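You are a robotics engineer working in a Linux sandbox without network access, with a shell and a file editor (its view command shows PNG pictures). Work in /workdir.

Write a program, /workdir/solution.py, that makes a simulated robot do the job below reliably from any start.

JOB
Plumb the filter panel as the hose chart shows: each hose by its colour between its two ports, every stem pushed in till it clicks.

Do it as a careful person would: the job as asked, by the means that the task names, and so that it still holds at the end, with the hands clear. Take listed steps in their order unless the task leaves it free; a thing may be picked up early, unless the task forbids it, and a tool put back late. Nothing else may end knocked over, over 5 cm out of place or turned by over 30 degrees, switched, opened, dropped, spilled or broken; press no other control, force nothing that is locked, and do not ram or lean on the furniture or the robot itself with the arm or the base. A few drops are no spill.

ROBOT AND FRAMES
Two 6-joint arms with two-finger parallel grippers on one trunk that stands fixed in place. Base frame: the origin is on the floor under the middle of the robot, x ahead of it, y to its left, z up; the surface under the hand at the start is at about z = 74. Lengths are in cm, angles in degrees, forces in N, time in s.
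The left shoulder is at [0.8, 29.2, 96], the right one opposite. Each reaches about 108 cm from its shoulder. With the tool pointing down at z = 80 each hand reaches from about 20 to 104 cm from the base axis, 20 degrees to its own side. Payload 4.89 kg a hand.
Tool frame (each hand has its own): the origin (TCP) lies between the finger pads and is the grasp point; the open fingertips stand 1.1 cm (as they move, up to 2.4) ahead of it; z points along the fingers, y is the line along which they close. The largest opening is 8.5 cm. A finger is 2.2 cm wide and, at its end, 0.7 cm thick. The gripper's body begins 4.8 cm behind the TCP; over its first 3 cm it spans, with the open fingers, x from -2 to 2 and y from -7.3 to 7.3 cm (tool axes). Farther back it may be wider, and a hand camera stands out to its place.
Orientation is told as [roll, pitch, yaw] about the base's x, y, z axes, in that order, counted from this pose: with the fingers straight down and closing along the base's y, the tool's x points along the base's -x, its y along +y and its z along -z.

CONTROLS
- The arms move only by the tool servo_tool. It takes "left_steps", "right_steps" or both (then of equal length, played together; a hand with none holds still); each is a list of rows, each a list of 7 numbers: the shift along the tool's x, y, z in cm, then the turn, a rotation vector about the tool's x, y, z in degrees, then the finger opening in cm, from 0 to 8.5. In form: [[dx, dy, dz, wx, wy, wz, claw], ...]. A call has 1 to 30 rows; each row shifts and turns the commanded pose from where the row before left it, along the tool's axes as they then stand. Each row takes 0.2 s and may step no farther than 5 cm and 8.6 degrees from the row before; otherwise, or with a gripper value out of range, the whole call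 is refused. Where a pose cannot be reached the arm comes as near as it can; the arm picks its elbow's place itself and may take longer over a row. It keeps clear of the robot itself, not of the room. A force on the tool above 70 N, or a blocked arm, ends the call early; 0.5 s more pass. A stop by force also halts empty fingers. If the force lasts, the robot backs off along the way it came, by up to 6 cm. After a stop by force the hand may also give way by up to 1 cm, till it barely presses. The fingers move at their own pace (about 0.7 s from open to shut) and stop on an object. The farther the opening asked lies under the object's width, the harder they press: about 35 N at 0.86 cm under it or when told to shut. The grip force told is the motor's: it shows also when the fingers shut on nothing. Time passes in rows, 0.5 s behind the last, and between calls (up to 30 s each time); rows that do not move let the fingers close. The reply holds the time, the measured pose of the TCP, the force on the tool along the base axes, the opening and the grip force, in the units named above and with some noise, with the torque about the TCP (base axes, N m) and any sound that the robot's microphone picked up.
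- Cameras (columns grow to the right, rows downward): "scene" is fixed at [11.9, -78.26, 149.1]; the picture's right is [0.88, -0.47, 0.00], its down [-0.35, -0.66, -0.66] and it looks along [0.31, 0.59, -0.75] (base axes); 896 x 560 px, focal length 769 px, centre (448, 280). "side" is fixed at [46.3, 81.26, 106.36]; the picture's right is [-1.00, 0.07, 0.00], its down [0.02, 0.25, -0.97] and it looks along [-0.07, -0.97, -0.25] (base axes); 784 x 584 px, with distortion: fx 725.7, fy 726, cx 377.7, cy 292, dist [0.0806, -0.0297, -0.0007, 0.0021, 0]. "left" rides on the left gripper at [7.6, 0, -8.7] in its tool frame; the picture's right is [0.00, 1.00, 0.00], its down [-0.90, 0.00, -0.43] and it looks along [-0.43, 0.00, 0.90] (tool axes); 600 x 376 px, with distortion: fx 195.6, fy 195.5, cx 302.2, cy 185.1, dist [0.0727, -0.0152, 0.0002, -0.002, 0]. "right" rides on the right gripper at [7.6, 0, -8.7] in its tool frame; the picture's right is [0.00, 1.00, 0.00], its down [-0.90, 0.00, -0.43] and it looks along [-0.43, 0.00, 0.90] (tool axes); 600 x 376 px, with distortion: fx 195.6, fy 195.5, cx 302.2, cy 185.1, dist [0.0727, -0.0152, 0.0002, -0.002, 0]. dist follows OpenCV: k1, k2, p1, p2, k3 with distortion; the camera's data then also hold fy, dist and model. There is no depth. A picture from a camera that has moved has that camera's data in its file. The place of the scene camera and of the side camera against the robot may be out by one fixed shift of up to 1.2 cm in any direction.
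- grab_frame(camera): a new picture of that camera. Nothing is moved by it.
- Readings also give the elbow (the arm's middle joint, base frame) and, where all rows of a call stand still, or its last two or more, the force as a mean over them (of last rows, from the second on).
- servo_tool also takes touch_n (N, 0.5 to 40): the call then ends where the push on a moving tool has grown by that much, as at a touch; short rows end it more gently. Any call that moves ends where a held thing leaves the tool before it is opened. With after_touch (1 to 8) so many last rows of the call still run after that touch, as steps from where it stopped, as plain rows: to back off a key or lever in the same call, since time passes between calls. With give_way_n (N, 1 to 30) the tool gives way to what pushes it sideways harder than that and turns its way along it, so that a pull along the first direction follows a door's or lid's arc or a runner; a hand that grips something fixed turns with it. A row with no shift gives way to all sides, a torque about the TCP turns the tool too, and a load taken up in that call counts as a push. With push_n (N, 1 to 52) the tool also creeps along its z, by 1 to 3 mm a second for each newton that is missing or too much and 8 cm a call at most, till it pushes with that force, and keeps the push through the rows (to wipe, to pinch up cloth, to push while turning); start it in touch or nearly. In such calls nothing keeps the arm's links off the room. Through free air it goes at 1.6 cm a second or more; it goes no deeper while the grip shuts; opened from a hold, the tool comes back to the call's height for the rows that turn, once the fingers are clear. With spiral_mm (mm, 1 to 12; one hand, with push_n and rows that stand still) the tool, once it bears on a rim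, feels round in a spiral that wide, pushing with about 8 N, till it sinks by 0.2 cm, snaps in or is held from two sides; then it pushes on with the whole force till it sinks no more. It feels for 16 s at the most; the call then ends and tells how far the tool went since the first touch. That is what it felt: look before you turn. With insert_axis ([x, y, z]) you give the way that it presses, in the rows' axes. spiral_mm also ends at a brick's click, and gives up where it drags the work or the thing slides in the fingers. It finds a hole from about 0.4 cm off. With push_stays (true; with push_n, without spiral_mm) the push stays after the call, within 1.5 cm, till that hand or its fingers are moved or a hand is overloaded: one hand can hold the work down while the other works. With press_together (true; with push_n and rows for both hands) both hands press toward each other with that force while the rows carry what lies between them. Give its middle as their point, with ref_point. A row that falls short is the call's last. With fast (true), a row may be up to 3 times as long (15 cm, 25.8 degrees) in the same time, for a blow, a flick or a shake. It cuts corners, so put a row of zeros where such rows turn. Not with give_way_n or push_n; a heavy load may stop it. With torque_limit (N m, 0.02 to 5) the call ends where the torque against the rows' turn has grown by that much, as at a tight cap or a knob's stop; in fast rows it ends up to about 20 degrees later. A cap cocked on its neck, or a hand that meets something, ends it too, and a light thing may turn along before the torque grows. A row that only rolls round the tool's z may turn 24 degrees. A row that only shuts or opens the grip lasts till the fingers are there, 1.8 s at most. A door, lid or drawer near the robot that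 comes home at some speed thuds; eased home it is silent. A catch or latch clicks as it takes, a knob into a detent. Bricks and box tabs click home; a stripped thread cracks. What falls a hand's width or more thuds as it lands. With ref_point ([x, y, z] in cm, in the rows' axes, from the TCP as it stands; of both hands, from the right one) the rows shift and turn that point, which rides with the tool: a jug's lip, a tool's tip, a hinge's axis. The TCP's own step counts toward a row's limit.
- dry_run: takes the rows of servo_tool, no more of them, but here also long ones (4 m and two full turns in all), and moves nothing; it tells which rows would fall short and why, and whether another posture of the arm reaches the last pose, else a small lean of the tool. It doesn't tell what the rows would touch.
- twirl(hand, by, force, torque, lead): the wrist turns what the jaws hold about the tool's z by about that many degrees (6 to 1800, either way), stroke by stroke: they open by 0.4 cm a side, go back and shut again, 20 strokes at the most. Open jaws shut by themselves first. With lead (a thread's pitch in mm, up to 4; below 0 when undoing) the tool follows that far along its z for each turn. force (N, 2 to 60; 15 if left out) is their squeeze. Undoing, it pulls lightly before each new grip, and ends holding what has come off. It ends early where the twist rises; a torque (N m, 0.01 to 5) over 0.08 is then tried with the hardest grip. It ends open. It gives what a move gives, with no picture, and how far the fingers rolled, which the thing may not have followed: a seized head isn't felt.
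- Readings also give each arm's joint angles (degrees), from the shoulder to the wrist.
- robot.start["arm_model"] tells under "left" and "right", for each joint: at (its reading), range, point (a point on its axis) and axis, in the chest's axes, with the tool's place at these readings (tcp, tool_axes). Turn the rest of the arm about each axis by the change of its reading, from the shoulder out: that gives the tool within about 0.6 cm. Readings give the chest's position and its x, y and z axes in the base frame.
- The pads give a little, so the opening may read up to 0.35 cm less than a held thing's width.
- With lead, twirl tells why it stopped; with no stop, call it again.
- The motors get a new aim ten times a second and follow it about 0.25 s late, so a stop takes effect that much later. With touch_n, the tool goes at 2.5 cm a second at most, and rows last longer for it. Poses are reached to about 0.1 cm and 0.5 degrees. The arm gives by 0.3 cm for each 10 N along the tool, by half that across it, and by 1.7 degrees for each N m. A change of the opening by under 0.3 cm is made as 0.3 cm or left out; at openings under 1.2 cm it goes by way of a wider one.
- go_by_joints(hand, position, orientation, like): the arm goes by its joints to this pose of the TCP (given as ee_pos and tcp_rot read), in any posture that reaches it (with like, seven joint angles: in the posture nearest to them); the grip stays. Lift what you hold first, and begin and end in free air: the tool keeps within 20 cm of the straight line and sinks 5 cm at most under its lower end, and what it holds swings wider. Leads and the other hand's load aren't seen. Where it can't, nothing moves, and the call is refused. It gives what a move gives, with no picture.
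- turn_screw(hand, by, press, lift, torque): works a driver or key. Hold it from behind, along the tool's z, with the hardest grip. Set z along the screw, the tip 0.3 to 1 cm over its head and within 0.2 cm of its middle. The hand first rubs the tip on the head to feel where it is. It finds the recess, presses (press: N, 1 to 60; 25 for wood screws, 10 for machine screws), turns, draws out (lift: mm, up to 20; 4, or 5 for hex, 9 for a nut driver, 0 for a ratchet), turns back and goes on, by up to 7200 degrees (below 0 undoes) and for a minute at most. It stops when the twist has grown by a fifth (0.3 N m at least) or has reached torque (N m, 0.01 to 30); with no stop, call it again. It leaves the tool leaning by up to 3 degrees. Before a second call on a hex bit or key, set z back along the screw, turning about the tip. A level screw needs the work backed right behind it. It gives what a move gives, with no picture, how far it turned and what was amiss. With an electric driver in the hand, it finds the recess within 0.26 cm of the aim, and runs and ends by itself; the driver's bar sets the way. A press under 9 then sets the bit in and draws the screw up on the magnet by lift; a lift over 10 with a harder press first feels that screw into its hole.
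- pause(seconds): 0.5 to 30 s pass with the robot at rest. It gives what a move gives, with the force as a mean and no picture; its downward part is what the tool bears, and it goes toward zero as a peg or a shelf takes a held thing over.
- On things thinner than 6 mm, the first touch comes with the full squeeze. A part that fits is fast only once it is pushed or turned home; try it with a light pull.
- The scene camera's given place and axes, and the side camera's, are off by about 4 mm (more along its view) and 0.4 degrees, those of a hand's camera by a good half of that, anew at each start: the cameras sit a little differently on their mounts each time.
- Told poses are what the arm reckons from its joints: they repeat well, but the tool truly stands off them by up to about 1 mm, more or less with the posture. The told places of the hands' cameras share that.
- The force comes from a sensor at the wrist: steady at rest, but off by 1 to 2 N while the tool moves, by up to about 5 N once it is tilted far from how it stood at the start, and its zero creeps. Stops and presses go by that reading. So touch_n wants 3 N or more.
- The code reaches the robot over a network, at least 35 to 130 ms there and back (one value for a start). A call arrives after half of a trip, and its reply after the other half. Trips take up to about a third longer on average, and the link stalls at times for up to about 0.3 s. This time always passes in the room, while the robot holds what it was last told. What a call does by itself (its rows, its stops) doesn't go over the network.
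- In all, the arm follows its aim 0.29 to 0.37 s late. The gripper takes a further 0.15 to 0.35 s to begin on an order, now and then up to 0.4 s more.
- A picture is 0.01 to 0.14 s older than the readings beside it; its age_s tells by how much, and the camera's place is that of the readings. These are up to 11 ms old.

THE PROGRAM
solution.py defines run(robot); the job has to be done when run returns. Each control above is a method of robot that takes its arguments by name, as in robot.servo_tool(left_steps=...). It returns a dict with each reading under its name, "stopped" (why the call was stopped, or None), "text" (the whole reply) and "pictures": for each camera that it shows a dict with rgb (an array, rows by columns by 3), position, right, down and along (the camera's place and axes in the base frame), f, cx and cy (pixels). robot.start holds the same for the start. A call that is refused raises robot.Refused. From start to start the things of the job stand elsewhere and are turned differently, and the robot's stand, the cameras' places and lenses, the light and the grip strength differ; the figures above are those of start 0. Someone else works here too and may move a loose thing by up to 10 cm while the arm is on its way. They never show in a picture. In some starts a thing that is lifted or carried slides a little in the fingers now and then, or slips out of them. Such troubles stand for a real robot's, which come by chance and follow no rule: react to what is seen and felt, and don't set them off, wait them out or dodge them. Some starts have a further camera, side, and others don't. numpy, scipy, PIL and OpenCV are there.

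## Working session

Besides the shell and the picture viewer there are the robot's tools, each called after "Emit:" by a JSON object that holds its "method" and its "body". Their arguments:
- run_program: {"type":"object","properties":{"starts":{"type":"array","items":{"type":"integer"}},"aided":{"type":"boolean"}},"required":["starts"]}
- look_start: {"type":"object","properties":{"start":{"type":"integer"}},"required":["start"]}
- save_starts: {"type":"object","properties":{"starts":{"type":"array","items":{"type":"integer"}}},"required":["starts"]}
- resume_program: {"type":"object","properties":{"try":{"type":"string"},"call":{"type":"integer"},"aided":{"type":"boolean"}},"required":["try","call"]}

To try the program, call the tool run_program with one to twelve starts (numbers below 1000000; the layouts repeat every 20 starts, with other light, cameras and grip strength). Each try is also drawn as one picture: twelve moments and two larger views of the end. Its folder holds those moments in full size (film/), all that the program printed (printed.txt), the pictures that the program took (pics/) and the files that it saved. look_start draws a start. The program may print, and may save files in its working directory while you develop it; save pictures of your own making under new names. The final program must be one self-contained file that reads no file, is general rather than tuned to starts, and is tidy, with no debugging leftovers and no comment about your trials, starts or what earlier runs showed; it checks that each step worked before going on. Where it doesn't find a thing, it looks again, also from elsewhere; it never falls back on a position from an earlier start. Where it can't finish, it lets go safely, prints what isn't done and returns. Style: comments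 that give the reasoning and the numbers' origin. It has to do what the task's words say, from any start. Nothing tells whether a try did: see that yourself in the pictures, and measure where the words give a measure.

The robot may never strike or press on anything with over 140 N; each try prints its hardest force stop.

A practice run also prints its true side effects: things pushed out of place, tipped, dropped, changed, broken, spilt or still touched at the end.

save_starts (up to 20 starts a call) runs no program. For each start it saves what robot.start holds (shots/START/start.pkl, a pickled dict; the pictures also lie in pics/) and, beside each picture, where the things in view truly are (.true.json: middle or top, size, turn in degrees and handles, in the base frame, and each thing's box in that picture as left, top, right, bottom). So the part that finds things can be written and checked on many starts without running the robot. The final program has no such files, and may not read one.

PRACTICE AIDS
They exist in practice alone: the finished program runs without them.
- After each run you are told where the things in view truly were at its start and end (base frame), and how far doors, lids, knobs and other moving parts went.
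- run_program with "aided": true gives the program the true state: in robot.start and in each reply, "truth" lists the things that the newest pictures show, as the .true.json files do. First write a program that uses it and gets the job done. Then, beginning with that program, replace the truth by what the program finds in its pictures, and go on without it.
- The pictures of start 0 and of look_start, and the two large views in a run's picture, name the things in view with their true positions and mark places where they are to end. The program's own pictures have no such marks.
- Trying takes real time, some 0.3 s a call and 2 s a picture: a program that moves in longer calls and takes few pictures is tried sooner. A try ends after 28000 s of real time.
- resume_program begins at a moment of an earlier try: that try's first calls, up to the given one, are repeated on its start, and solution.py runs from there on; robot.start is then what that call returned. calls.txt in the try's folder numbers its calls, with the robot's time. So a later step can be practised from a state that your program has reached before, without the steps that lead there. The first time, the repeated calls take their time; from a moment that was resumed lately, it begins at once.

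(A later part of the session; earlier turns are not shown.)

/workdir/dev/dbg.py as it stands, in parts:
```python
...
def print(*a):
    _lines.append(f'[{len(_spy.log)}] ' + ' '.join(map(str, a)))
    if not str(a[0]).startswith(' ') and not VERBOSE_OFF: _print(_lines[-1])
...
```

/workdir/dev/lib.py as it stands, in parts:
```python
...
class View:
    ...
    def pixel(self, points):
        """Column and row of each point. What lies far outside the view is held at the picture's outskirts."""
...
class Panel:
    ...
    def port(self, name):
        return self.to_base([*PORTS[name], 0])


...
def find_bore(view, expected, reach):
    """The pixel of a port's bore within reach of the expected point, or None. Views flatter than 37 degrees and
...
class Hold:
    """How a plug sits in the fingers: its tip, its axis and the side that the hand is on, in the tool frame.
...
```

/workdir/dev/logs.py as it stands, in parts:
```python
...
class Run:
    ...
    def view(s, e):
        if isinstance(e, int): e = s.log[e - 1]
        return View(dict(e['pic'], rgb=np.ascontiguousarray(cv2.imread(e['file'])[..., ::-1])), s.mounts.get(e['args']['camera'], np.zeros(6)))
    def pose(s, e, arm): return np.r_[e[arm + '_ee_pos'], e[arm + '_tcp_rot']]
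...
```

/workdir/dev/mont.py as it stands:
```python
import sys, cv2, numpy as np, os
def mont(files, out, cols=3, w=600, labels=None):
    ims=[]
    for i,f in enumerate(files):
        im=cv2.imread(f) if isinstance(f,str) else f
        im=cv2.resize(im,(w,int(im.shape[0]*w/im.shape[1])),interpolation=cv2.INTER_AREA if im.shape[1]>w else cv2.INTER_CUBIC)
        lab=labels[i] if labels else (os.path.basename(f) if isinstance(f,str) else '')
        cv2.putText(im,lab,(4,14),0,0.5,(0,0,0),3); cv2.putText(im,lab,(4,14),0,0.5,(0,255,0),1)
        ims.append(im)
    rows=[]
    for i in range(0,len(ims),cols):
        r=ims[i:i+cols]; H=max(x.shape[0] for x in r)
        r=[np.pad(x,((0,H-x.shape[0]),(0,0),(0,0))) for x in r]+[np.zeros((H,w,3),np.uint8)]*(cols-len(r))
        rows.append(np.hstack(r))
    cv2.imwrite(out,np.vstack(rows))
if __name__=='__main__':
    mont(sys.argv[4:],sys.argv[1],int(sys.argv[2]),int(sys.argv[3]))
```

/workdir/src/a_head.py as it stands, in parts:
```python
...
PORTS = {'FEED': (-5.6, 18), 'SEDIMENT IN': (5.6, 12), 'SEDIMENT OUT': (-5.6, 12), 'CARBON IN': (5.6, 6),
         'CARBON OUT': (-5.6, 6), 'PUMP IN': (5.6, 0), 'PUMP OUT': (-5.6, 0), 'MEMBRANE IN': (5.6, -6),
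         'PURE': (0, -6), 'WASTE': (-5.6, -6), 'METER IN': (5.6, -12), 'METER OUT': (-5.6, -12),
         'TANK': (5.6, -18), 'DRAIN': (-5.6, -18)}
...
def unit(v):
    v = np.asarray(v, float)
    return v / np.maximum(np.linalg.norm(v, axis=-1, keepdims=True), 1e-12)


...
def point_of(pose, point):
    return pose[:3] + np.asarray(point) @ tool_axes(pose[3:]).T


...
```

```bash
cd /workdir/dev; python3 seats.py 030_start0 030_start13 030_start2 030_start6 030_start9; cat ../runs/030_start2/lines.txt | head -150
```

```text
030_start0 grip 35.4
  59 l A w1.43 (-0.1 -0.1 +0.0 90°) (-0.1 -0.1 -0.0 90°) (-0.1 -0.1 +0.0 1°) f[ 0.08 -0.04 -1.27] p[ 0.21 0.  -2.11]* (-0.4 -0.0 +0.0 1°)
  88 l B w1.43 (-0.3 -0.1 +0.0 10°) (-0.3 -0.1 +0.1 1°) f[ 0.1  0.19 -1.45] p[ 0.1  0.15 -1.97]* (-0.3 -0.1 -0.1 0°)
 124 l A w1.43 (+0.0 -0.1 -0.0 90°) (-0.1 -0.1 -0.0 90°) (+0.0 -0.1 -0.0 1°) f[ 0.07 -0.02 -1.21] p[ 0.13 -0.02 -1.72]* (-0.1 -0.0 +0.0 2°)
 161 r B w4.64 (-0.8 +0.7 -0.2 11°) ! the fingers are 4.6 cm apart, so they hold no plug
030_start13 grip 42.5
  54 l A w1.43 (+0.1 -0.1 +0.1 90°) (+0.1 -0.1 +0.1 90°) (-0.0 -0.0 +0.1 0°) f[-0.05 -0.09 -1.15] p[-0.05 -0.06 -1.66]* (-0.0 -0.0 -0.0 1°)
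  80 l B w1.43 (-0.3 -0.0 +0.0 10°) (-0.3 -0.0 +0.1 1°) f[ 0.  0.02 -1.45] p[ 0.  0.03 -1.96]* (-0.3 -0.0 -0.0 1°)
 118 l A w1.43 (+0.1 +0.1 +0.0 90°) (+0.1 +0.1 +0.0 90°) (+0.1 +0.1 +0.0 1°) f[ 0.12 -0.05 -1.13] p[ 0.18 -0.03 -1.65]* (-0.0 +0.1 +0.1 1°)
 147 l B w1.43 (-0.2 +0.0 -0.0 10°) (-0.2 -0.0 +0.1 2°) f[ 0.07 0.09 -1.39] p[ 0.07 0.1 -1.9 ]* (-0.3 -0.0 +0.0 1°)
 185 l A w1.43 (-0.1 -0.0 +0.1 90°) (-0.1 -0.0 +0.1 90°) (-0.1 +0.0 +0.1 0°) f[ 0.06 -0.08 -1.26] p[ 0.2 -0.06 -1.81]* (-0.2 +0.1 +0.1 2°)
 214 l B w1.43 (-0.0 +0.1 -0.1 10°) (+0.0 -0.0 +0.0 1°) f[ 0.12 0.1 -1.17] p[ 0.14 0.11 -1.69]* (-0.1 +0.1 +0.0 1°)
 252 l A w1.43 (-0.1 +0.0 +0.0 90°) (-0.0 -0.0 -0.0 90°) (-0.2 +0.1 -0.0 2°) f[ 0.45 0.19 -0.78] p[ 0.65 0.28 -1.05] (-0.4 +0.3 +0.0 10°) s[ 0.61 0.37 -3.08]    -    ! the plug does not click in MEMBRANE IN ! no hose to take
 328 r A w1.43    -       -       -    f[ 0.06 -0.02 -1.29] p[ 0.17 -0.03 -1.82]*    -   
 357 r B w1.43    -       -    f[ 0.2  0.04 -1.13] p[ 0.19 0.05 -1.64]*    -   
 395 r A w1.43 (-0.1 -0.1 +0.0 90°) (-0.0 +0.0 -0.0 90°) (-0.0 -0.1 -0.0 2°) f[ 0.14 0.06 -1.04] p[ 0.15 0.04 -1.89]* (-0.3 +0.0 +0.0 2°)
 425 r B w1.40 (-0.2 +0.0 +0.0 11°) (-0.2 +0.1 +0.0 2°) f[ 0.28 -0.11 -1.36] p[ 0.27 -0.12 -1.82]* (-0.2 +0.1 +0.0 1°)
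 461 r A w1.43    -       -       -    f[ 0.18 -0.11 -1.18] p[ 0.29 -0.02 -1.7 ]*    -   
 487 r B w1.40    -       -    f[ 0.06 -0.  -1.31] p[ 0.07 0.01 -1.8 ]*    -   
030_start2 grip 32.5
  53 l A w1.44 (-0.3 +0.2 -0.1 90°) (-0.3 +0.2 -0.0 90°) (-0.2 +0.2 +0.1 1°) f[ 0.18 0.13 -1.21] p[ 0.21 0.13 -1.59]* (-0.2 +0.2 +0.0 1°)
  80 l B w1.40 (-0.3 -0.4 +0.0 11°) (-0.2 -0.4 -0.1 2°) f[ 0.55 0.23 -1.33] p[ 0.45 0.2 -1.94]* (-0.3 -0.4 -0.0 1°)
 120 l A w1.44 (-0.2 +0.0 -0.1 90°) (-0.2 +0.0 -0.1 90°) (-0.1 -0.0 -0.1 1°) f[-0.  0.13 -1.23] p[ 0.08 0.16 -1.76]* (-0.1 -0.0 +0.0 0°)
 150 r B w1.66 (+1.2 -0.8 -0.3 8°) ! the fingers are 1.7 cm apart, so they hold no plug
 166 r B w1.44 (-0.2 +0.0 +0.0 9°) (-0.2 -0.1 -0.1 1°) f[ 0.05 0.67 -0.79] p[-0.05 0.67 -1.24] (-0.3 -0.1 -0.0 3°) s[-0.27 0.3 -1. ] (+1.4 -1.1 +0.1 3°) ! the plug does not click in SEDIMENT OUT
 222 l A w1.44 (-0.1 +0.0 -0.0 90°) (-0.1 +0.0 -0.0 90°) (-0.1 +0.1 +0.1 0°) f[-0.06 0.47 -1.24] p[ 0.07 0.39 -1.92]* (-0.3 +0.1 +0.1 2°)
 253 l B w1.44 (-0.2 +0.4 -0.1 8°) (-0.1 +0.4 -0.1 6°) f[-0.04 -0.66 -1.76] p[-0.05 -1.13 -2.94] (-0.2 +0.5 -0.1 12°) s[ 0.02 0.38 -2.4 ] (+0.3 -0.1 -0.1 26°) ! the plug does not click in PUMP IN
 292 l B w1.40 (-0.0 +0.1 -0.0 6°) (-0.0 +0.2 -0.0 7°) f[-0.12 -0.69 -1.5 ] p[-0.1 -0.74 -1.55] (-0.0 +0.2 -0.0 10°) s[-0.07 0.67 -3.24]    -    ! the plug does not click in PUMP IN
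 343 l A w1.44 (-0.2 +0.0 +0.0 90°) (-0.3 -0.0 -0.0 90°) (-0.2 -0.0 -0.1 0°) f[ 0.32 -0.7 -1.79] p[ 0.58 -1.12 -2.59] (-0.4 +0.1 +0.0 14°) s[ 0.43 0.49 -3.11]    -    ! the plug does not click in MEMBRANE IN ! no hose to take
 417 r A w1.44    -       -       -    f[ 0.22 -0.54 -1.67] p[ 0.43 -0.7 -2.3 ]    -    s[ 0.28 0.64 -3.07]    -    ! the plug does not click in METER IN
 471 r A w1.44 (+0.1 -0.0 +0.0 90°) (+0.1 -0.0 +0.0 90°) (+0.1 -0.0 -0.0 1°) f[ 0.41 -0.6 -1.53] p[ 0.66 -0.65 -2.49] (-0.9 +0.2 -0.0 2°) s[ 0.24 0.22 -2.88] (-0.1 +0.8 -0.0 10°) ! the plug does not click in METER IN
 529 r A w1.44 (-0.1 +0.0 +0.1 90°) (-0.0 +0.0 +0.1 90°) (-0.1 -0.0 +0.1 1°) f[ 0.45 -0.7 -1.73] f[ 0.27 -0.46 -1.68] p[ 0.33 -0.63 -1.72] (-0.2 -0.2 +0.1 13°) s[-0.3 -0.59 -2.98]    -    ! the plug does not click in TANK
 586 r A w1.40 (-0.1 +0.3 +0.1 97°) (-0.1 +0.3 +0.1 97°) (-0.2 +0.1 +0.0 4°) f[ 0.08 0.74 -1.08] p[ 0.05 0.63 -1.76]* (-0.3 +0.2 +0.0 1°)
 615 r B w1.44 (-0.4 -0.4 -0.1 10°) (-0.4 -0.4 +0.0 1°) f[ 0.25 -0.86 -1.72] f[ 0.35 0.61 -0.89] p[ 1.06 0.61 -1.76] (-1.0 -0.2 +0.0 42°) s[ 0.52 0.01 -2.96]    -    ! the plug does not click in METER OUT
 669 r A w1.44    -       -       -    f[ 0.14 0.55 -1.1 ] p[ 0.17 0.49 -1.62]*    -   
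 696 r B w1.44    -       -    f[-0.26 -0.96 -1.76] f[ 0.17 0.62 -0.72] p[ 0.14 0.61 -0.98]    -    s[-0.12 0.39 -0.98]    -    ! the plug does not click in WASTE
 746 r B w1.48    -       -    f[-0.39 -0.06 0.78] f[-0.3 -0.55 -0.32] f[-0.06 -0.36 -0.52] p[-0.17 -0.68 -1.76]    -    s[-0.14 -0.48 -2.68]    -    ! the plug does not click in WASTE
030_start6 grip 29.4
  50 l A w1.44 (-0.1 -0.0 -0.0 90°) (-0.1 +0.0 -0.0 90°) (-0.2 -0.2 +0.1 2°) f[-0.19 0.01 -1.32] p[-0.17 0.04 -1.8 ]* (-0.2 -0.1 +0.0 0°)
  76 l B w1.44 (-0.2 -0.3 -0.1 11°) (-0.2 -0.3 +0.0 1°) f[ 0.12 0.25 -1.36] p[ 0.11 0.27 -1.83]* (-0.2 -0.3 -0.0 1°)
 110 l A w1.44 (-0.3 +0.0 +0.1 90°) (-0.2 +0.0 -0.0 90°) (-0.2 -0.0 +0.1 0°) f[-0.12 0.15 -1.33] p[-0.1  0.14 -1.85]* (-0.2 -0.0 +0.0 0°)
 139 r B w1.40 (-0.6 +0.3 +0.0 8°) (-0.5 +0.4 -0.0 3°) f[ 0.15 0.52 -1.49] p[ 0.14 0.52 -1.65] (-0.6 +0.4 -0.1 2°) s[-0.25 0.03 -1.25]* (+1.7 -0.9 -0.0 0°)
 192 l A w1.44 (-0.1 -0.0 -0.0 90°) (-0.1 -0.0 +0.0 90°) (-0.1 +0.0 +0.1 2°) f[-0.05 0.13 -1.18] p[-0.02 0.13 -1.76]* (-0.2 -0.0 +0.1 2°)
 220 l B w1.44 (+0.0 -0.2 +0.1 9°) (+0.1 -0.1 +0.0 4°) f[-0.1  0.32 -0.89] p[-0.09 0.28 -1.64]* (-0.0 -0.1 +0.1 2°)
 257 l A w1.44 (-0.3 -0.1 -0.0 90°) (-0.3 -0.1 -0.0 90°) (-0.3 -0.1 +0.0 2°) f[-0.15 0.18 -1.34] p[-0.06 0.23 -1.95]* (-0.3 -0.1 +0.0 0°)
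 290 r B w1.44 (-0.0 -0.1 +0.0 8°) (+0.0 -0.1 -0.1 1°) f[-0.1  0.31 -0.92] p[-0.07 0.33 -1.16] (-0.1 -0.1 +0.0 3°) s[-0.2  0.15 -1.22]* (+1.7 -0.9 +0.0 1°)
 344 r A w1.44    -       -       -    f[-0.24 -0.5 -0.23] f[-0.12 0.49 -1.37] p[-0.14 0.46 -1.87]*    -   
 382 r B w1.44    -       -    f[ 0.1  0.52 -1.18] p[ 0.08 0.49 -1.76]*    -   
 419 r A w1.44 (+0.3 +0.0 -0.0 90°) (+0.2 +0.1 +0.0 90°) (+0.2 +0.1 +0.1 1°) f[ 0.32 -0.65 -1.38] p[ 0.79 -1.15 -2.31] (-0.3 +0.5 +0.0 27°) s[ 0.49 0.48 -3.15]    -    ! the plug does not click in TANK
 474 r A w1.44 (+0.0 +0.1 -0.0 98°) (+0.1 +0.2 -0.0 98°) (+0.1 +0.3 +0.0 3°) f[-0.3 -0.69 -0.55] p[-0.16 -0.89 -1.8 ] (-0.2 +0.4 +0.0 0°) s[ 0.12 0.31 -1.54] (+1.1 +1.1 +0.2 19°) ! the plug does not click in TANK
 535 r A w1.44    -       -       -    f[-0.09 0.34 -1.26] p[ 0.04 0.36 -1.76]*    -   
 562 r B w1.44    -       -    f[ 0.03 0.44 -1.32] p[ 0.05 0.43 -1.78]*    -   
030_start9 grip 34.5
  54 l A w1.44 (-0.1 -0.2 -0.1 90°) (-0.2 -0.3 +0.0 90°) (-0.1 -0.2 +0.0 9°) f[ 0.12 -0.38 -0.75] p[ 0.01 -0.07 -2.02]* (-0.4 -0.1 +0.0 0°)
  82 l B w1.44 (-0.2 +0.0 +0.0 11°) (-0.2 +0.1 -0.1 1°) f[-0.02 0.11 -1.29] p[-0.03 0.1 -1.8 ]* (-0.2 +0.1 +0.0 1°)
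 118 l A w1.44 (-0.2 +0.0 -0.1 90°) (-0.2 +0.0 -0.0 90°) (-0.2 +0.1 -0.1 0°) f[ 0.  0.03 -1.32] p[ 0.09 0.1 -1.87]* (-0.3 +0.0 -0.0 1°)
 149 r B w1.40 (-0.7 +0.3 -0.0 5°) (-0.6 +0.2 -0.0 11°) f[ 0.62 0.21 -1.06] p[ 0.6  0.22 -1.22] (-0.7 +0.2 -0.0 13°) s[ 0.63 0.15 -3.04]    -    ! the plug does not click in SEDIMENT OUT
 187 r B w1.44 (+0.0 +0.0 -0.0 9°) (+0.0 -0.1 -0.0 1°) f[-0.05 0.04 -1.09] p[ 0.09 0.1 -1.67]* (-0.1 +0.0 -0.0 2°)
 228 l A w1.44 (-0.0 +0.1 +0.0 90°) (+0.0 +0.1 -0.0 90°) (-0.0 +0.1 -0.0 4°) f[ 0.41 0.36 -0.68] p[ 0.64 0.54 -1.13] (-0.6 +0.3 -0.0 15°) s[ 0.51 0.41 -3.06]    -    ! the plug does not click in CARBON OUT
 282 l A w1.44 (-0.1 -0.0 -0.1 90°) (-0.1 +0.1 +0.0 90°) (-0.1 -0.1 -0.0 0°) f[-0.02 0.09 -1.23] p[ 0.06 0.13 -1.77]* (-0.2 +0.0 +0.0 2°)
 318 l B w1.40 (-0.2 +0.1 +0.0 9°) (-0.1 +0.1 +0.0 1°) f[-0.06 0.18 -1.27] p[-0.07 0.2 -1.77]* (-0.2 +0.1 +0.1 1°) ! it fell short ! no hose to take ! no hose to take
 399 r A w1.44    -       -       -    f[ 0.06 -0.03 -1.14] p[ 0.18 -0.03 -2.11]*    -   
 429 r B w1.44    -       -    f[-0.03 0.02 -1.19] p[-0.03 0.05 -1.71]*    -   
 465 r A w1.44 (-0.0 +0.0 +0.1 90°) (-0.0 +0.0 +0.0 90°) (-0.0 +0.0 -0.0 1°) f[ 0.  -0.03 -1.08] p[ 0.23 -0.01 -2.11]* (-0.5 +0.2 +0.0 1°)
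 495 r B w1.44 (-0.2 -0.1 -0.0 11°) (-0.2 -0.1 -0.0 1°) f[-0.13 0.02 -1.23] p[-0.12 0.02 -1.76]* (-0.2 -0.1 +0.0 0°)
 531 r A w1.44    -       -       -    f[ 0.01 0.05 -1.25] p[ 0.08 0.16 -1.82]*    -   
 558 r B w1.44    -       -    f[ 0.14 -0.13 -1.44] p[ 0.14 -0.11 -1.82]*    -   
[28]  ## red hose FEED - SEDIMENT IN 39
[46]  first 4 29 left [42.5 18.6 74.7] 3.0 FEED 4 1.0 45
[50]    pick [42.44 18.58 74.72] [ 0.36 -0.93  0.  ]
[60]    feel [ 0.18  0.13 -1.21]   : it sank and bears again, or is 82.8
[61]     lean [ 0.17  0.13 -1.21] [-4. -0.  8.] 1.44
[62]     lean [ 0.19  0.13 -1.24] [-5.  0. 13.] 1.44
[63]     lean [ 0.23  0.12 -1.33] [-5.  1. 18.] 1.44
[64]     lean [ 0.21  0.12 -1.59] [-6.  2. 20.] 1.44
[65]    push [ 0.21  0.13 -1.59]      snap 
[68]  ## red hose FEED - SEDIMENT IN 91
[74]    cands [(0.62, 0.5, [0.3, 0.2, 0.1]), (0.44, 0.54, [-1.4, -2.6, 2.7]), (0.28, 0.51, [-1.2, 0.4, 1.0]), (0.62, 0.5, [0.3, 0.2, 0.1])]
[74]  hanging left 2 0.62 [50.65 11.33 79.93]
[74]  second 3 [  3. -42. -96.] -164.99999999999997
[77]    cands [(0.71, 0.63, [0.3, 0.1, 0.1]), (0.7, 0.63, [0.3, 0.2, 0.1]), (0.31, 0.48, [-2.4, -2.4, 2.8])]
[77]  final [50.63 11.31 79.93] [ 0.04 -0.17 -0.98]
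[84]    feel [ 0.55  0.23 -1.33]   : it sank and bears again, or is 119.0
[85]     lean [ 0.54  0.23 -1.33] [-1.  1.  8.] 1.4
[86]     lean [ 0.52  0.22 -1.38] [ 0.  2. 16.] 1.4
[87]     lean [ 0.52  0.23 -1.5 ] [ 3.  3. 21.] 1.4
[88]     lean [ 0.52  0.2  -1.53] [ 1.  0. 25.] 1.4
[89]     lean [ 0.45  0.2  -1.95] [ 1.  2. 23.] 1.4
[90]    push [ 0.45  0.2  -1.94]       snap 
[94]  ## yellow hose SEDIMENT OUT - CARBON IN 129
[113]  first 3 31 left [46.2 16.6 74.7] 3.0 CARBON IN 49 -1.0 33.0
[117]    pick [46.22 16.61 74.72] [ 0.01 -1.    0.  ]
[127]    feel [-0.    0.13 -1.23]   : it sank and bears again, or is 174.6
[128]     lean [-0.    0.13 -1.23] [-2. -1.  7.] 1.44
[129]     lean [ 0.02  0.13 -1.28] [-4. -0. 15.] 1.44
[130]     lean [ 0.08  0.16 -1.76] [-3. -1. 12.] 1.44
[131]    push [ 0.08  0.16 -1.76]     snap 
[134]  ## yellow hose SEDIMENT OUT - CARBON IN 182
[142]    cands [(0.66, 0.71, [0.4, 0.1, -0.2]), (0.47, 0.71, [-2.1, 2.1, 1.5]), (0.65, 0.71, [0.4, 0.1, -0.2]), (0.3, 0.6, [0.6, 8.2, 3.3])]
[142]  hanging right 2 0.66 [65.12 -4.7  79.65]
[142]  second 8 [  3. -43. 129.] 14.999999999999982
[146]    cands [(0.63, 0.74, [0.4, 0.1, -0.2]), (0.63, 0.73, [0.4, 0.1, -0.2]), (0.26, 0.38, [-0.8, -2.5, 2.4]), (0.12, 0.35, [-4.9, 6.0, -2.0])]
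[146]  final [65.1  -4.7  79.67] [-0.13  0.13 -0.98]
[150] yellow hose SEDIMENT OUT - CARBON IN: the fingers are 1.7 cm apart, so they hold no plug
[153]  ## yellow hose SEDIMENT OUT - CARBON IN 218
[159]    cands [(0.62, 0.63, [0.1, 0.6, -0.2]), (0.56, 0.79, [-2.3, 2.5, 1.8]), (0.63, 0.64, [0.1, 0.6, -0.2]), (0.42, 0.5, [1.0, 3.1, -0.7])]
[159]  hanging right 2 0.63 [64.81 -4.24 79.69]
[159]  second 8 [ -1. -42. 138.] 30.000000000000025
[163]    cands [(0.67, 0.71, [0.1, 0.6, -0.1]), (0.67, 0.72, [0.1, 0.6, -0.1]), (0.48, 0.64, [-2.3, 2.5, 1.8]), (0.21, 0.33, [1.0, 3.1, -0.6])]
[163]  final [64.82 -4.22 79.72] [-0.11  0.12 -0.99]
[170]    feel [ 0.05  0.67 -0.79]   ): it sank and bears again, or i 257.6
[171]     lean [ 0.04  0.67 -0.78] [-4. -1.  9.] 1.44
[172]     lean [ 0.05  0.68 -0.82] [-3. -3. 15.] 1.44
[173]     lean [ 0.05  0.7  -0.94] [-6. -3. 20.] 1.44
[174]     lean [ 0.05  0.69 -0.96] [-7. -3. 24.] 1.44
[175]     lean [ 0.06  0.7  -1.  ] [-6. -6. 29.] 1.44
[176]     lean [ 0.06  0.7  -1.03] [-3. -3. 29.] 1.44
[177]     lean [ 0.06  0.68 -1.06] [-3. -1. 32.] 1.44
[178]    push [-0.05  0.67 -1.24]          
[184]     lean [ 0.03  0.14 -0.68] [-4.  2.  6.] 0.43
[185]     lean [ 0.09  0.28 -0.67] [-5.  0. 14.] 0.43
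[186]     lean [ 0.04  0.39 -0.7 ] [-7.  1. 19.] 0.43
[187]     lean [ 0.08  0.42 -0.71] [-7. -0. 25.] 0.4
[188]     lean [ 0.    0.44 -0.8 ] [-7.  0. 27.] 0.32
[189]     lean [-0.01  0.48 -0.85] [-5. -0. 30.] 0.29
[190]     lean [-0.02  0.48 -0.89] [-6. -0. 32.] 0.29
[191]    shoulder [-0.27  0.3  -1.  ]                      
[192] yellow hose SEDIMENT OUT - CARBON IN: the plug does not click in SEDIMENT OUT
[195]  ## yellow hose CARBON OUT - PUMP IN 282
[215]  first 2 29 left [57.4 20.1 74.7] 3.0 CARBON OUT -41 -1.0 33.0
[219]    pick [57.4  20.08 74.72] [ 0.38 -0.92  0.  ]
[229]    feel [-0.06  0.47 -1.24]   : it sank and bears again, or is 330.8
[230]     lean [-0.03  0.45 -1.24] [-2.  3.  8.] 1.44
[231]     lean [-0.02  0.43 -1.25] [-4.  4. 14.] 1.44
[232]     lean [ 0.02  0.4  -1.27] [-4.  4. 21.] 1.44
[233]     lean [ 0.05  0.37 -1.31] [-3.  3. 25.] 1.44
[234]     lean [ 0.07  0.35 -1.41] [-3.  3. 30.] 1.44
[235]     lean [ 0.08  0.39 -1.92] [-4.  0. 22.] 1.44
[236]    push [ 0.07  0.39 -1.92]        snap 
[240]  ## yellow hose CARBON OUT - PUMP IN 342
[246]    cands [(0.61, 0.66, [0.6, -0.3, -0.2]), (0.48, 0.77, [0.7, 2.7, 2.5]), (0.61, 0.66, [0.6, -0.3, -0.2]), (0.28, 0.51, [5.2, 2.2, -0.2])]
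[246]  hanging left 2 0.61 [50.06 -6.18 79.65]
[246]  second 12 [  2. -46.  34.] 90.0
[249]    cands [(0.67, 0.74, [0.5, -0.2, -0.2]), (0.67, 0.74, [0.5, -0.2, -0.2]), (0.36, 0.67, [1.3, 8.6, 2.3]), (0.3, 0.56, [0.7, 2.7, 2.4])]
[249]  final [49.97 -6.12 79.7 ] [ 0.14  0.17 -0.98]
[257]    feel [-0.04 -0.66 -1.76]   : it sank and bears again, or is 372.5
[258]     lean [-0.   -0.72 -1.84] [ 1. -3.  6.] 1.44
[259]     lean [-0.   -0.83 -1.97] [-0. -6. 12.] 1.44
[260]     lean [-0.01 -1.   -2.34] [  1. -10.  11.] 1.44
[261]     lean [-0.03 -1.11 -2.9 ] [  1. -13.  10.] 1.4
[262]    push [-0.05 -1.13 -2.94]       
[268]     lean [-0.02  0.08 -0.95] [-0. -0. -1.] 1.48
[269]     lean [ 0.03  0.19 -1.22] [ 1. -2.  7.] 1.44
[270]     lean [-0.01  0.25 -2.02] [-1. -3.  2.] 1.44
[271]     lean [ 0.01  0.37 -2.41] [ 2. -4.  8.] 1.4
[272]    shoulder [ 0.02  0.38 -2.4 ]                
[273] yellow hose CARBON OUT - PUMP IN: the plug does not click in PUMP IN
[280]  ## yellow hose CARBON OUT - PUMP IN 406
[286]    cands [(0.57, 0.72, [0.6, -0.1, -0.2]), (0.52, 0.78, [1.8, 2.7, 1.7]), (0.57, 0.72, [0.6, -0.1, -0.2]), (0.46, 0.72, [1.1, 8.5, 2.4])]
[286]  hanging left 2 0.57 [50.11 -6.03 79.68]
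[286]  second 12 [  6. -42.  29.] 90.0
[289]    cands [(0.65, 0.81, [0.6, -0.1, -0.1]), (0.65, 0.82, [0.6, -0.1, -0.1]), (0.31, 0.59, [1.1, 8.5, 2.4]), (0.26, 0.48, [5.0, 3.1, -0.3])]
[289]  final [50.07 -5.97 79.73] [ 0.12  0.16 -0.98]
[296]    feel [-0.12 -0.69 -1.5 ]   : it sank and bears again, or is 434.8
[297]     lean [-0.12 -0.68 -1.52] [-3. -0.  7.] 1.4
[298]     lean [-0.1  -0.68 -1.52] [-2. -1. 16.] 1.4
[299]     lean [-0.1  -0.69 -1.53] [-1. -3. 22.] 1.4
[300]     lean [-0.09 -0.69 -1.54] [-2. -3. 28.] 1.4
[301]     lean [-0.08 -0.69 -1.54] [-1. -3. 32.] 1.4
[302]     lean [-0.09 -0.71 -1.55] [ 0. -1. 34.] 1.4
[303]     lean [-0.09 -0.73 -1.56] [ 1. -2. 34.] 1.4
[304]    push [-0.1  -0.74 -1.55]          
[310]     lean [ 0.07  0.1  -1.08] [-1.  0. -1.] 0.0
[311]     lean [-0.01  0.27 -1.63] [-1. -0. -0.] 0.0
[312]     lean [ 0.02  0.49 -2.36] [-0. -0. -1.] 0.0
[313]     lean [-0.07  0.66 -3.24] [-0. -0. -0.] 0.0
[314]    shoulder [-0.07  0.67 -3.24]                   
[315] yellow hose CARBON OUT - PUMP IN: the plug does not click in PUMP IN
[318]  ## yellow hose PUMP OUT - MEMBRANE IN 456
[336]  first 1 32 left [67.1 18.3 74.7] 3.0 MEMBRANE IN 49 -1.0 33.0
[340]    pick [67.11 18.2  74.72] [-0.38 -0.92  0.  ]
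[350]    feel [ 0.32 -0.7  -1.79]   : it sank and bears again, or is 506.1
[351]     lean [ 0.35 -0.7  -1.81] [-1. -2.  7.] 1.44
[352]     lean [ 0.47 -0.81 -1.9 ] [-0. -4. 12.] 1.44
[353]     lean [ 0.54 -0.88 -2.  ] [ 1. -6. 17.] 1.44
[354]     lean [ 0.62 -1.04 -2.18] [ 4. -9.  9.] 1.44
[355]     lean [ 0.58 -1.12 -2.59] [-6. -9. 27.] 1.44
[356]    push [ 0.58 -1.12 -2.59]        
[362]     lean [ 0.02  0.09 -0.99] [1. 0. 0.] 0.0
[363]     lean [ 0.14  0.24 -1.55] [ 0. -0.  1.] 0.0
[364]     lean [ 0.26  0.38 -2.26] [ 0. -0.  1.] 0.0
[365]     lean [ 0.44  0.5  -3.11] [1. 0. 1.] 0.0
[366]    shoulder [ 0.43  0.49 -3.11]                 
[367] yellow hose PUMP OUT - MEMBRANE IN: the plug does not click in MEMBRANE IN
[370]  ## yellow hose PUMP OUT - MEMBRANE IN 526
[388] yellow hose PUMP OUT - MEMBRANE IN: no hose to take
[390]  ## blue hose PURE - METER IN 546
[410]  first 3 24 right [ 54.8 -39.6  74.7] 3.0 METER IN 64 -1.0 33.0
[414]    pick [ 54.76 -39.56  74.72] [-0.08  1.    0.  ]
[424]    feel [ 0.22 -0.54 -1.67]   ): it sank and bears again, or i 596.0
[425]     lean [ 0.25 -0.52 -1.69] [-2. -2.  7.] 1.44
[426]     lean [ 0.33 -0.5  -1.71] [-3. -3. 16.] 1.44
[427]     lean [ 0.4  -0.49 -1.72] [-2. -4. 22.] 1.44
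[428]     lean [ 0.4  -0.61 -1.94] [-0. -6. 21.] 1.44
[429]     lean [ 0.44 -0.64 -2.2 ] [-1. -6. 24.] 1.44
[430]     lean [ 0.48 -0.65 -2.24] [-2. -5. 29.] 1.44
[431]     lean [ 0.49 -0.66 -2.31] [-2. -5. 31.] 1.44
[432]    push [ 0.43 -0.7  -2.3 ]          
[438]     lean [ 0.07  0.1  -1.01] [ 0. -1.  0.] 0.0
[439]     lean [ 0.06  0.24 -1.56] [-0. -0.  0.] 0.0
[440]     lean [ 0.18  0.43 -2.29] [-0. -0.  0.] 0.0
[441]     lean [ 0.29  0.64 -3.08] [ 0. -0.  0.] 0.0
[442]    shoulder [ 0.28  0.64 -3.07]                   
[443] blue hose PURE - METER IN: the plug does not click in METER IN
[446]  ## blue hose PURE - METER IN 618
[464]  first 3 25 right [ 40.1 -31.   74.7] 3.0 METER IN 64 -1.0 33.0
[468]    pick [ 40.12 -30.93  74.72] [0.25 0.97 0.  ]
```

```bash
cd /workdir/dev; cat > t25.py <<'E'
from logs import *
import sys
for name in sys.argv[1:]:
    r=Run(name); print(name)
    for e in r.log:
        if e['call']!='servo_tool': continue
        h=[k for k in e['args'] if k.endswith('_steps')][0][:-6]
        F=np.array(e[h+'_ft_force'])
        st=e['stopped'] or ''
        if ('press' not in e['chain'] and 'spiral_mm' not in e['args'] and (np.linalg.norm(F)>7 or st)):
            print('  ',e['n'],e['chain'][-40:],h,r.pose(e,h).round(1),F.round(),e[h+'_grip_width'],st[:120])
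E
python3 t25.py 030_start0 030_start2 030_start6 030_start9 030_start13; python3 logs.py 030_start2 143 153
```

```text
030_start0
   158 second_end right [ 53.9  -7.6  82.4   3.4 -43.1 120.5] [ 13. -37.  14.] 8.67 
   159 second_end/arrive right [ 53.4  -6.6  82.3   4.  -44.  118.2] [ 13. -43.  27.] 8.61 
   162 recover/grip right [ 53.1  -5.4  81.4   1.6 -45.1 117.1] [  8. -10.   6.] 1.4 
030_start2
   147 second_end right [ 66.5  -6.7  82.1   1.9 -42.7 130.6] [ 11. -22.   7.] 8.68 
   148 second_end/arrive right [ 66.5  -6.5  82.2   2.3 -43.  129.6] [ 18. -38.  19.] 8.68 
   149 second_end/close_on_plug/grip right [ 66.3  -7.   83.1   5.2 -42.5 127.8] [ 1. -1.  0.] 1.66 stopped in row 1 (right hand): the force on the tool passed its limit at 72 N (the readings are from after the stop); th
   193 recover/grip right [ 49.    1.6  85.8   0.1 -34.3  29.9] [-2.  1. 12.] 0.29 
   250 second_end left [ 48.6  -7.4  81.8   4.  -44.9  32.8] [-10.  -6.  10.] 3.17 
   251 second_end/arrive left [ 49.   -6.9  81.6   4.9 -45.5  32.4] [-3.  1.  7.] 3.1 
   252 second_end/close_on_plug/grip left [ 48.9  -6.8  81.5   5.3 -45.3  32.4] [-3.  3.  7.] 1.44 
   278 recover left [ 48.6  -7.1  81.8   4.5 -45.2  32.7] [-4.  3.  6.] 1.4 
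   309 second_end/seat/grip left [ 63.  -10.7  86.2   0.1 -33.1  89.8] [-1. -1.  0.] 0.0 stopped in row 1 (left hand): the held thing left the tool; the commanded pose is now the measured one
   726 recover/grip right [ 50.2 -15.8  85.8   0.3 -34.   14.7] [-3.  1. 12.] 0.5 
   743 second_end right [ 53.3 -24.8  84.2  -2.4 -34.6 -90.5] [ 6. 27.  8.] 2.99 
   744 second_end/arrive right [ 53.2 -25.6  83.9  -3.  -35.2 -88.8] [ 4. 30. 12.] 3.02 
   745 second_end/close_on_plug/grip right [ 53.2 -25.8  83.9  -2.5 -35.3 -88.5] [ 0. 23. 16.] 1.48 
   748 second_end/arrive right [  52.8  -15.    88.     0.4  -33.4 -120.3] [ 0. -7. -1.] 1.44 
   750 second_end/seat right [  53.   -14.6   87.1    0.3  -33.4 -120. ] [ -3. -12.  30.] 1.44 
   751 second_end/seat/arrive right [  53.   -14.6   86.9    0.   -33.1 -119.9] [ -1. -13.  51.] 1.44 
   753 second_end/seat right [  52.3  -15.3   86.3   -1.6  -25.3 -123.6] [-4. -4. 11.] 1.44 
   754 second_end/seat right [  52.5  -15.    86.2   -0.7  -33.5 -119.4] [-16. -13.  21.] 1.44 
   755 second_end/seat/arrive right [  52.5  -14.9   86.1   -0.2  -33.9 -119.7] [-24. -19.  26.] 1.44 
030_start6
   136 second_end right [ 51.6  -0.3  81.9  -2.9 -42.  158.9] [  9. -10.   6.] 8.61 
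   137 second_end/arrive right [ 51.5  -0.3  81.9  -2.9 -42.3 159.2] [ 14. -15.  10.] 8.68 
   471 first_end/pick right [ 56.2 -20.4  77.7  -1.1  72.1  48.5] [ 1. -0. 14.] 2.17 
   472 first_end/pick/arrive right [ 56.1 -20.3  77.4  -0.2  72.2  49.8] [-0.  3. 14.] 2.17 
   473 first_end/pick/close_on_plug/grip right [ 56.2 -20.5  77.1   0.5  72.   50.5] [ 4. -3.  7.] 1.44 
   504 recover/grip right [ 50.7 -22.6  85.2  -0.5 -33.9  42.4] [ 1.  2. 11.] 1.44 
   561 second_end/close_on_plug/grip right [ 39.6 -16.   81.7  -1.3 -43.9 103. ] [-13.   1.   7.] 1.44 
030_start9
   146 second_end right [ 73.8   6.1  82.3   0.5 -41.5 124. ] [  7. -17.   9.] 8.64 
   147 second_end/arrive right [ 73.2   7.4  81.8   0.  -42.3 123.5] [ 4. -1.  7.] 8.48 
030_start13
144 second_end/go r 30  t=205.3 [ 78.37  -3.53  93.33 -16.3  -44.7  122.7 ] F [ 1. -1. -1.] w 8.53  
145 second_end/go r 5  t=207.0 [ 69.96 -10.34  82.38   2.9  -42.6  128.4 ] F [ 2. -1. -0.] w 8.53  
146 second_end/look 170_right.png [([62.2, 3.3, 81.7], 1), ([50.6, 8.4, 81.8], 2), ([62.6, -2.7, 81.7], 0), ([65.2, -4.8, 79.8], 10)]
147 second_end r 5  t=209.8 [ 66.54  -6.71  82.1    1.9  -42.7  130.6 ] F [ 11. -22.   7.] w 8.68  
148 second_end/arrive r 1  t=210.8 [ 66.5   -6.48  82.2    2.3  -43.   129.6 ] F [ 18. -38.  19.] w 8.68  
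149 second_end/close_on_plug/grip r 1  t=213.2 [ 66.31  -7.01  83.09   5.2  -42.5  127.8 ] F [ 1. -1.  0.] w 1.66  ): the force on the tool passed its limit at 72 N (the readings are from after the
150 second_end/close_on_plug/look 175_right.png [([62.0, 3.7, 81.7], 1), ([50.4, 8.8, 81.8], 2), ([62.4, -2.2, 81.7], 0), ([64.7, -5.1, 80.0], 8)]
151 recover/grip r 1  t=215.0 [ 66.34  -7.05  83.     5.1  -42.5  127.9 ] F [ 1. -1. -0.] w 0.0  
152 recover/grip r 1  t=216.5 [ 66.34  -7.05  83.01   5.1  -42.5  127.9 ] F [ 1. -1. -0.] w 2.99  
153 recover r 3  t=217.8 [ 67.74  -8.49  88.24   5.   -42.4  127.9 ] F [ 1. -1. -1.] w 2.99  
```

```bash
cd /workdir/dev; cat mont.py; cat > t26.py <<'E'
from logs import *
ims=[]
for name,ns in (('030_start9',(54,149,228,465)),('030_start13',(328,461))):
    r=Run(name)
    for n in ns:
        e=[e for e in r.pics if e['n']>n and 'seat' in e['chain']][0]
        im=cv2.imread(e['file']); print(e['n'],e['file'],[t for t in e.get('truth',[]) if 'plug' in t['name'] and t['centre'][2]>84])
        ims.append(cv2.resize(im[60:376,150:450],None,fx=1.7,fy=1.7,interpolation=cv2.INTER_CUBIC))
cv2.imwrite('../v/a.png',np.vstack([np.hstack(ims[:3]),np.hstack(ims[3:])]))
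E
python3 t26.py
```

```text
import sys, cv2, numpy as np, os
def mont(files, out, cols=3, w=600, labels=None):
    ims=[]
    for i,f in enumerate(files):
        im=cv2.imread(f) if isinstance(f,str) else f
        im=cv2.resize(im,(w,int(im.shape[0]*w/im.shape[1])),interpolation=cv2.INTER_AREA if im.shape[1]>w else cv2.INTER_CUBIC)
        lab=labels[i] if labels else (os.path.basename(f) if isinstance(f,str) else '')
        cv2.putText(im,lab,(4,14),0,0.5,(0,0,0),3); cv2.putText(im,lab,(4,14),0,0.5,(0,255,0),1)
        ims.append(im)
    rows=[]
    for i in range(0,len(ims),cols):
        r=ims[i:i+cols]; H=max(x.shape[0] for x in r)
        r=[np.pad(x,((0,H-x.shape[0]),(0,0),(0,0))) for x in r]+[np.zeros((H,w,3),np.uint8)]*(cols-len(r))
        rows.append(np.hstack(r))
    cv2.imwrite(out,np.vstack(rows))
if __name__=='__main__':
    mont(sys.argv[4:],sys.argv[1],int(sys.argv[2]),int(sys.argv[3]))
59 /workdir/runs/030_start9/pics/070_left.png [{'name': 'red hose plug', 'centre': [58.3, 21.0, 87.6], 'size': [1.4, 1.4, 4.2], 'yaw': -64.0, 'tilt': 10, 'foot_top_z': [85.4, 89.9]}, {'name': 'red hose plug', 'centre': [60.7, 23.5, 89.4], 'size': [1.4, 1.4, 4.2], 'yaw': -67.0, 'tilt': 9, 'foot_top_z': [87.2, 91.6]}]
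151 /workdir/runs/030_start9/pics/178_right.png [{'name': 'yellow hose plug', 'centre': [59.8, 17.3, 86.4], 'size': [1.4, 1.4, 4.2], 'yaw': 117.0, 'tilt': 11, 'foot_top_z': [84.2, 88.7]}]
233 /workdir/runs/030_start9/pics/267_left.png [{'name': 'yellow hose plug', 'centre': [58.1, 14.3, 87.5], 'size': [1.4, 1.4, 4.2], 'yaw': -148.0, 'tilt': 11, 'foot_top_z': [85.3, 89.7]}, {'name': 'yellow hose plug', 'centre': [59.2, 11.3, 89.4], 'size': [1.4, 1.4, 4.2], 'yaw': -146.0, 'tilt': 4, 'foot_top_z': [87.3, 91.6]}]
470 /workdir/runs/030_start9/pics/516_right.png [{'name': 'blue hose plug', 'centre': [67.0, -17.2, 87.3], 'size': [1.4, 1.4, 4.2], 'yaw': -9.0, 'tilt': 11, 'foot_top_z': [85.1, 89.5]}, {'name': 'blue hose plug', 'centre': [67.2, -13.8, 89.2], 'size': [1.4, 1.4, 4.2], 'yaw': -9.0, 'tilt': 1, 'foot_top_z': [87.1, 91.4]}]
333 /workdir/runs/030_start13/pics/371_right.png []
466 /workdir/runs/030_start13/pics/510_right.png []
```

View /workdir/v/a.png

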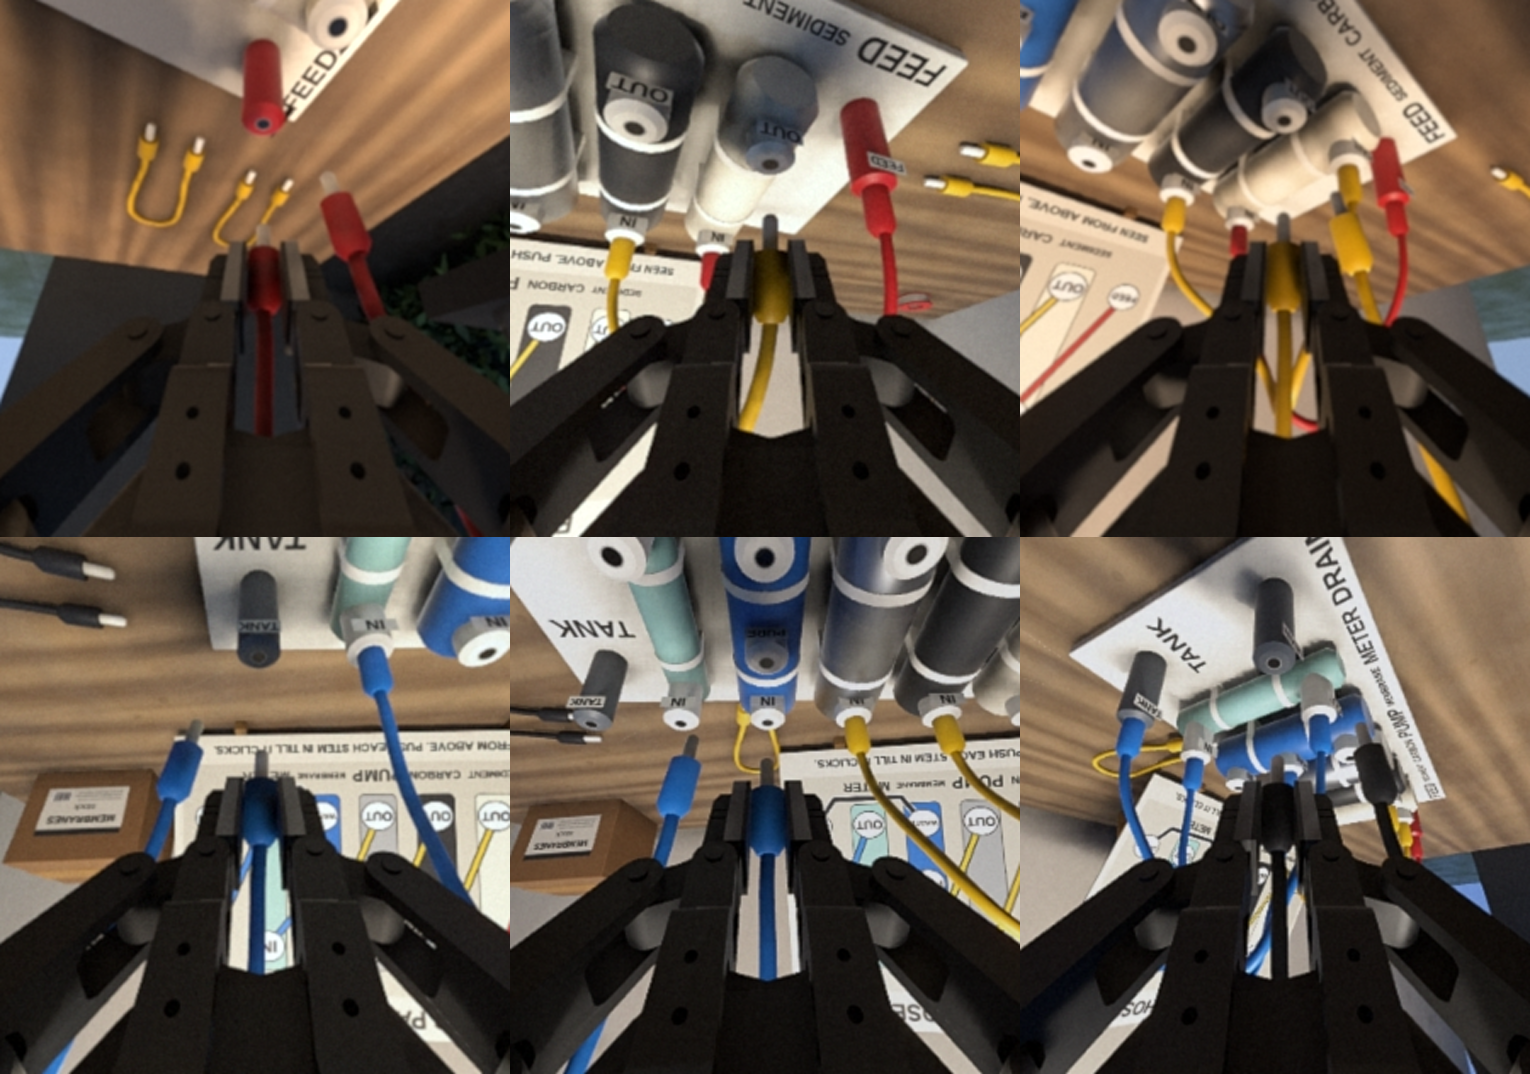

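```bash
cd /workdir/dev; cat > t27.py <<'E'
from logs import *
import sys
for name in sys.argv[1:]:
    r=Run(name); print(name); last=None; prev=''
    for e in r.log:
        if 'pic' in e and e['chain'].endswith('seat/look') and 'seat' not in prev:
            v=r.view(e); h=e['args']['camera']; tip=point_of(r.pose(last,h),Hold().tip)
            tgt=min(PORTS,key=lambda p:np.linalg.norm((r.P.port(p)-tip)[:2]))
            out=[]
            for p in PORTS:
                q=r.P.port(p); px=find_bore(v,q,1.0)
                if px is None:
                    if p==tgt: out.append(f'*{p}: None el {np.degrees(np.arcsin(unit(v.centre-q)[2])):.0f}')
                    continue
                x=least_squares(lambda d:v.pixel(q+[d[0],d[1],0])-px,[0,0]).x
                out.append(f"{'*' if p==tgt else ''}{p[:3]+p[-1]}({x[0]:.2f},{x[1]:.2f})")
            print(' ',e['n'],e['chain'][:3],' '.join(out))
        if e['call']=='servo_tool': last=e
        prev=e['chain']
E
python3 t27.py 030_start13 030_start2 029_start8
```

```text
030_start13
  59 fir *FEED(-0.09,0.03) SEDT(-0.10,0.04)
  82 sec *SEDN(-0.07,0.07) CARN(-0.06,0.07) CART(-0.11,0.11)
  123 fir *SEDT(-0.05,-0.05) CART(-0.06,-0.03) PUMT(-0.20,-0.05)
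  149 sec *CARN(-0.03,0.06) PUMN(-0.03,0.07)
  190 fir *CART(-0.01,-0.07) PUMT(-0.02,-0.04) PURE(-0.04,-0.02)
  216 sec *PUMN(-0.00,0.04) MEMN(-0.00,0.05) PURE(0.01,0.06) WASE(-0.03,-0.03)
  257 fir PUMT(0.08,0.06) *MEMN(0.07,0.01) PURE(0.09,0.03) WASE(0.07,0.05) METN(0.06,0.02)
  333 fir PUMT(-0.02,-0.10) *PURE(0.04,-0.07) WASE(0.05,-0.12) METT(0.10,-0.15) DRAN(0.16,-0.20)
  359 sec *METN(0.08,0.00) TANK(0.11,-0.01)
  400 fir *TANK(0.08,-0.01)
  427 sec *METT(0.07,-0.07)
  466 fir *DRAN(0.12,-0.09)
  489 sec PUMT(-0.02,-0.09) *WASE(0.05,-0.12)
030_start2
  58 fir *FEED(0.10,0.04)
  82 sec *SEDN(-0.06,-0.02)
  125 fir SEDT(0.01,0.04) *CARN(0.01,0.02) CART(0.01,0.05) PUMN(0.01,0.03)
  168 sec *SEDT(-0.17,0.52) CART(-0.08,0.56) PUMT(0.02,0.56)
  227 fir *CART(-0.09,0.41) PUMT(-0.06,0.40)
  255 sec *PUMN(-0.09,0.56) MEMN(-0.05,0.60) PURE(-0.08,0.55) WASE(-0.10,0.51)
  294 sec *PUMN(-0.08,0.56) MEMN(-0.02,0.59) PURE(-0.06,0.54) WASE(-0.08,0.50)
  348 fir PUMN(-0.11,0.54) PUMT(-0.11,0.49) *MEMN(-0.07,0.56) PURE(-0.06,0.53) WASE(-0.06,0.50) METN(-0.01,0.58)
  422 fir PURE(-0.03,0.57) WASE(-0.02,0.52) *METN(0.05,0.66) METT(0.05,0.53) TANK(0.09,0.74)
  476 fir PURE(-0.03,0.55) WASE(-0.02,0.49) *METN(0.04,0.64) METT(0.05,0.52) TANK(0.12,0.67)
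  534 fir PURE(0.08,0.63) WASE(-0.04,0.47) METN(0.09,0.62) *TANK(0.17,0.62)
  591 fir METN(0.06,0.67) *TANK(0.14,0.68)
  617 sec WASE(-0.02,0.60) *METT(0.06,0.60)
  674 fir MEMN(-0.03,0.71) PURE(-0.00,0.64) METT(0.08,0.56) *DRAN(0.18,0.57)
  698 sec *WASE(-0.00,0.54) METT(0.08,0.57)
  749 sec PUMT(-0.09,0.38) MEMN(-0.03,0.54) PURE(-0.02,0.47) *WASTE: None el 39
029_start8
  61 fir *FEED(-0.00,-0.04)
  82 sec *SEDN(-0.01,0.03) CARN(-0.05,0.05)
  121 fir SEDN(-0.39,-0.12) *SEDT(0.01,0.02) CART(-0.02,0.03)
  147 sec *CARN(0.01,0.07) PUMN(-0.05,0.10)
  186 fir CARN(-0.51,-0.06) *CART(0.00,0.01) PUMT(-0.03,0.03)
  208 sec *PUMN(-0.01,0.03) MEMN(-0.04,0.07) PURE(-0.06,0.05)
  247 fir *MEMN(0.03,0.03) PURE(0.03,0.05) WASE(0.01,0.06) METN(0.03,0.04)
  272 sec *PUMT(-0.13,0.07) WASE(-0.11,0.12) METT(-0.09,0.10)
  311 fir PURE(-0.12,0.15) WASE(-0.14,0.15) *METN(-0.10,0.14) METT(-0.13,0.14) TANK(-0.12,0.15)
  333 sec *PURE(-0.09,0.07) WASE(-0.07,0.11) METT(-0.08,0.12)
  372 fir WASE(-0.12,0.02) *METT(-0.11,0.06) DRAN(-0.11,0.04)
  429 fir *DRAN(-0.07,0.19)
  452 sec PUMT(-0.13,-0.32) *WASE(-0.09,0.04)
```

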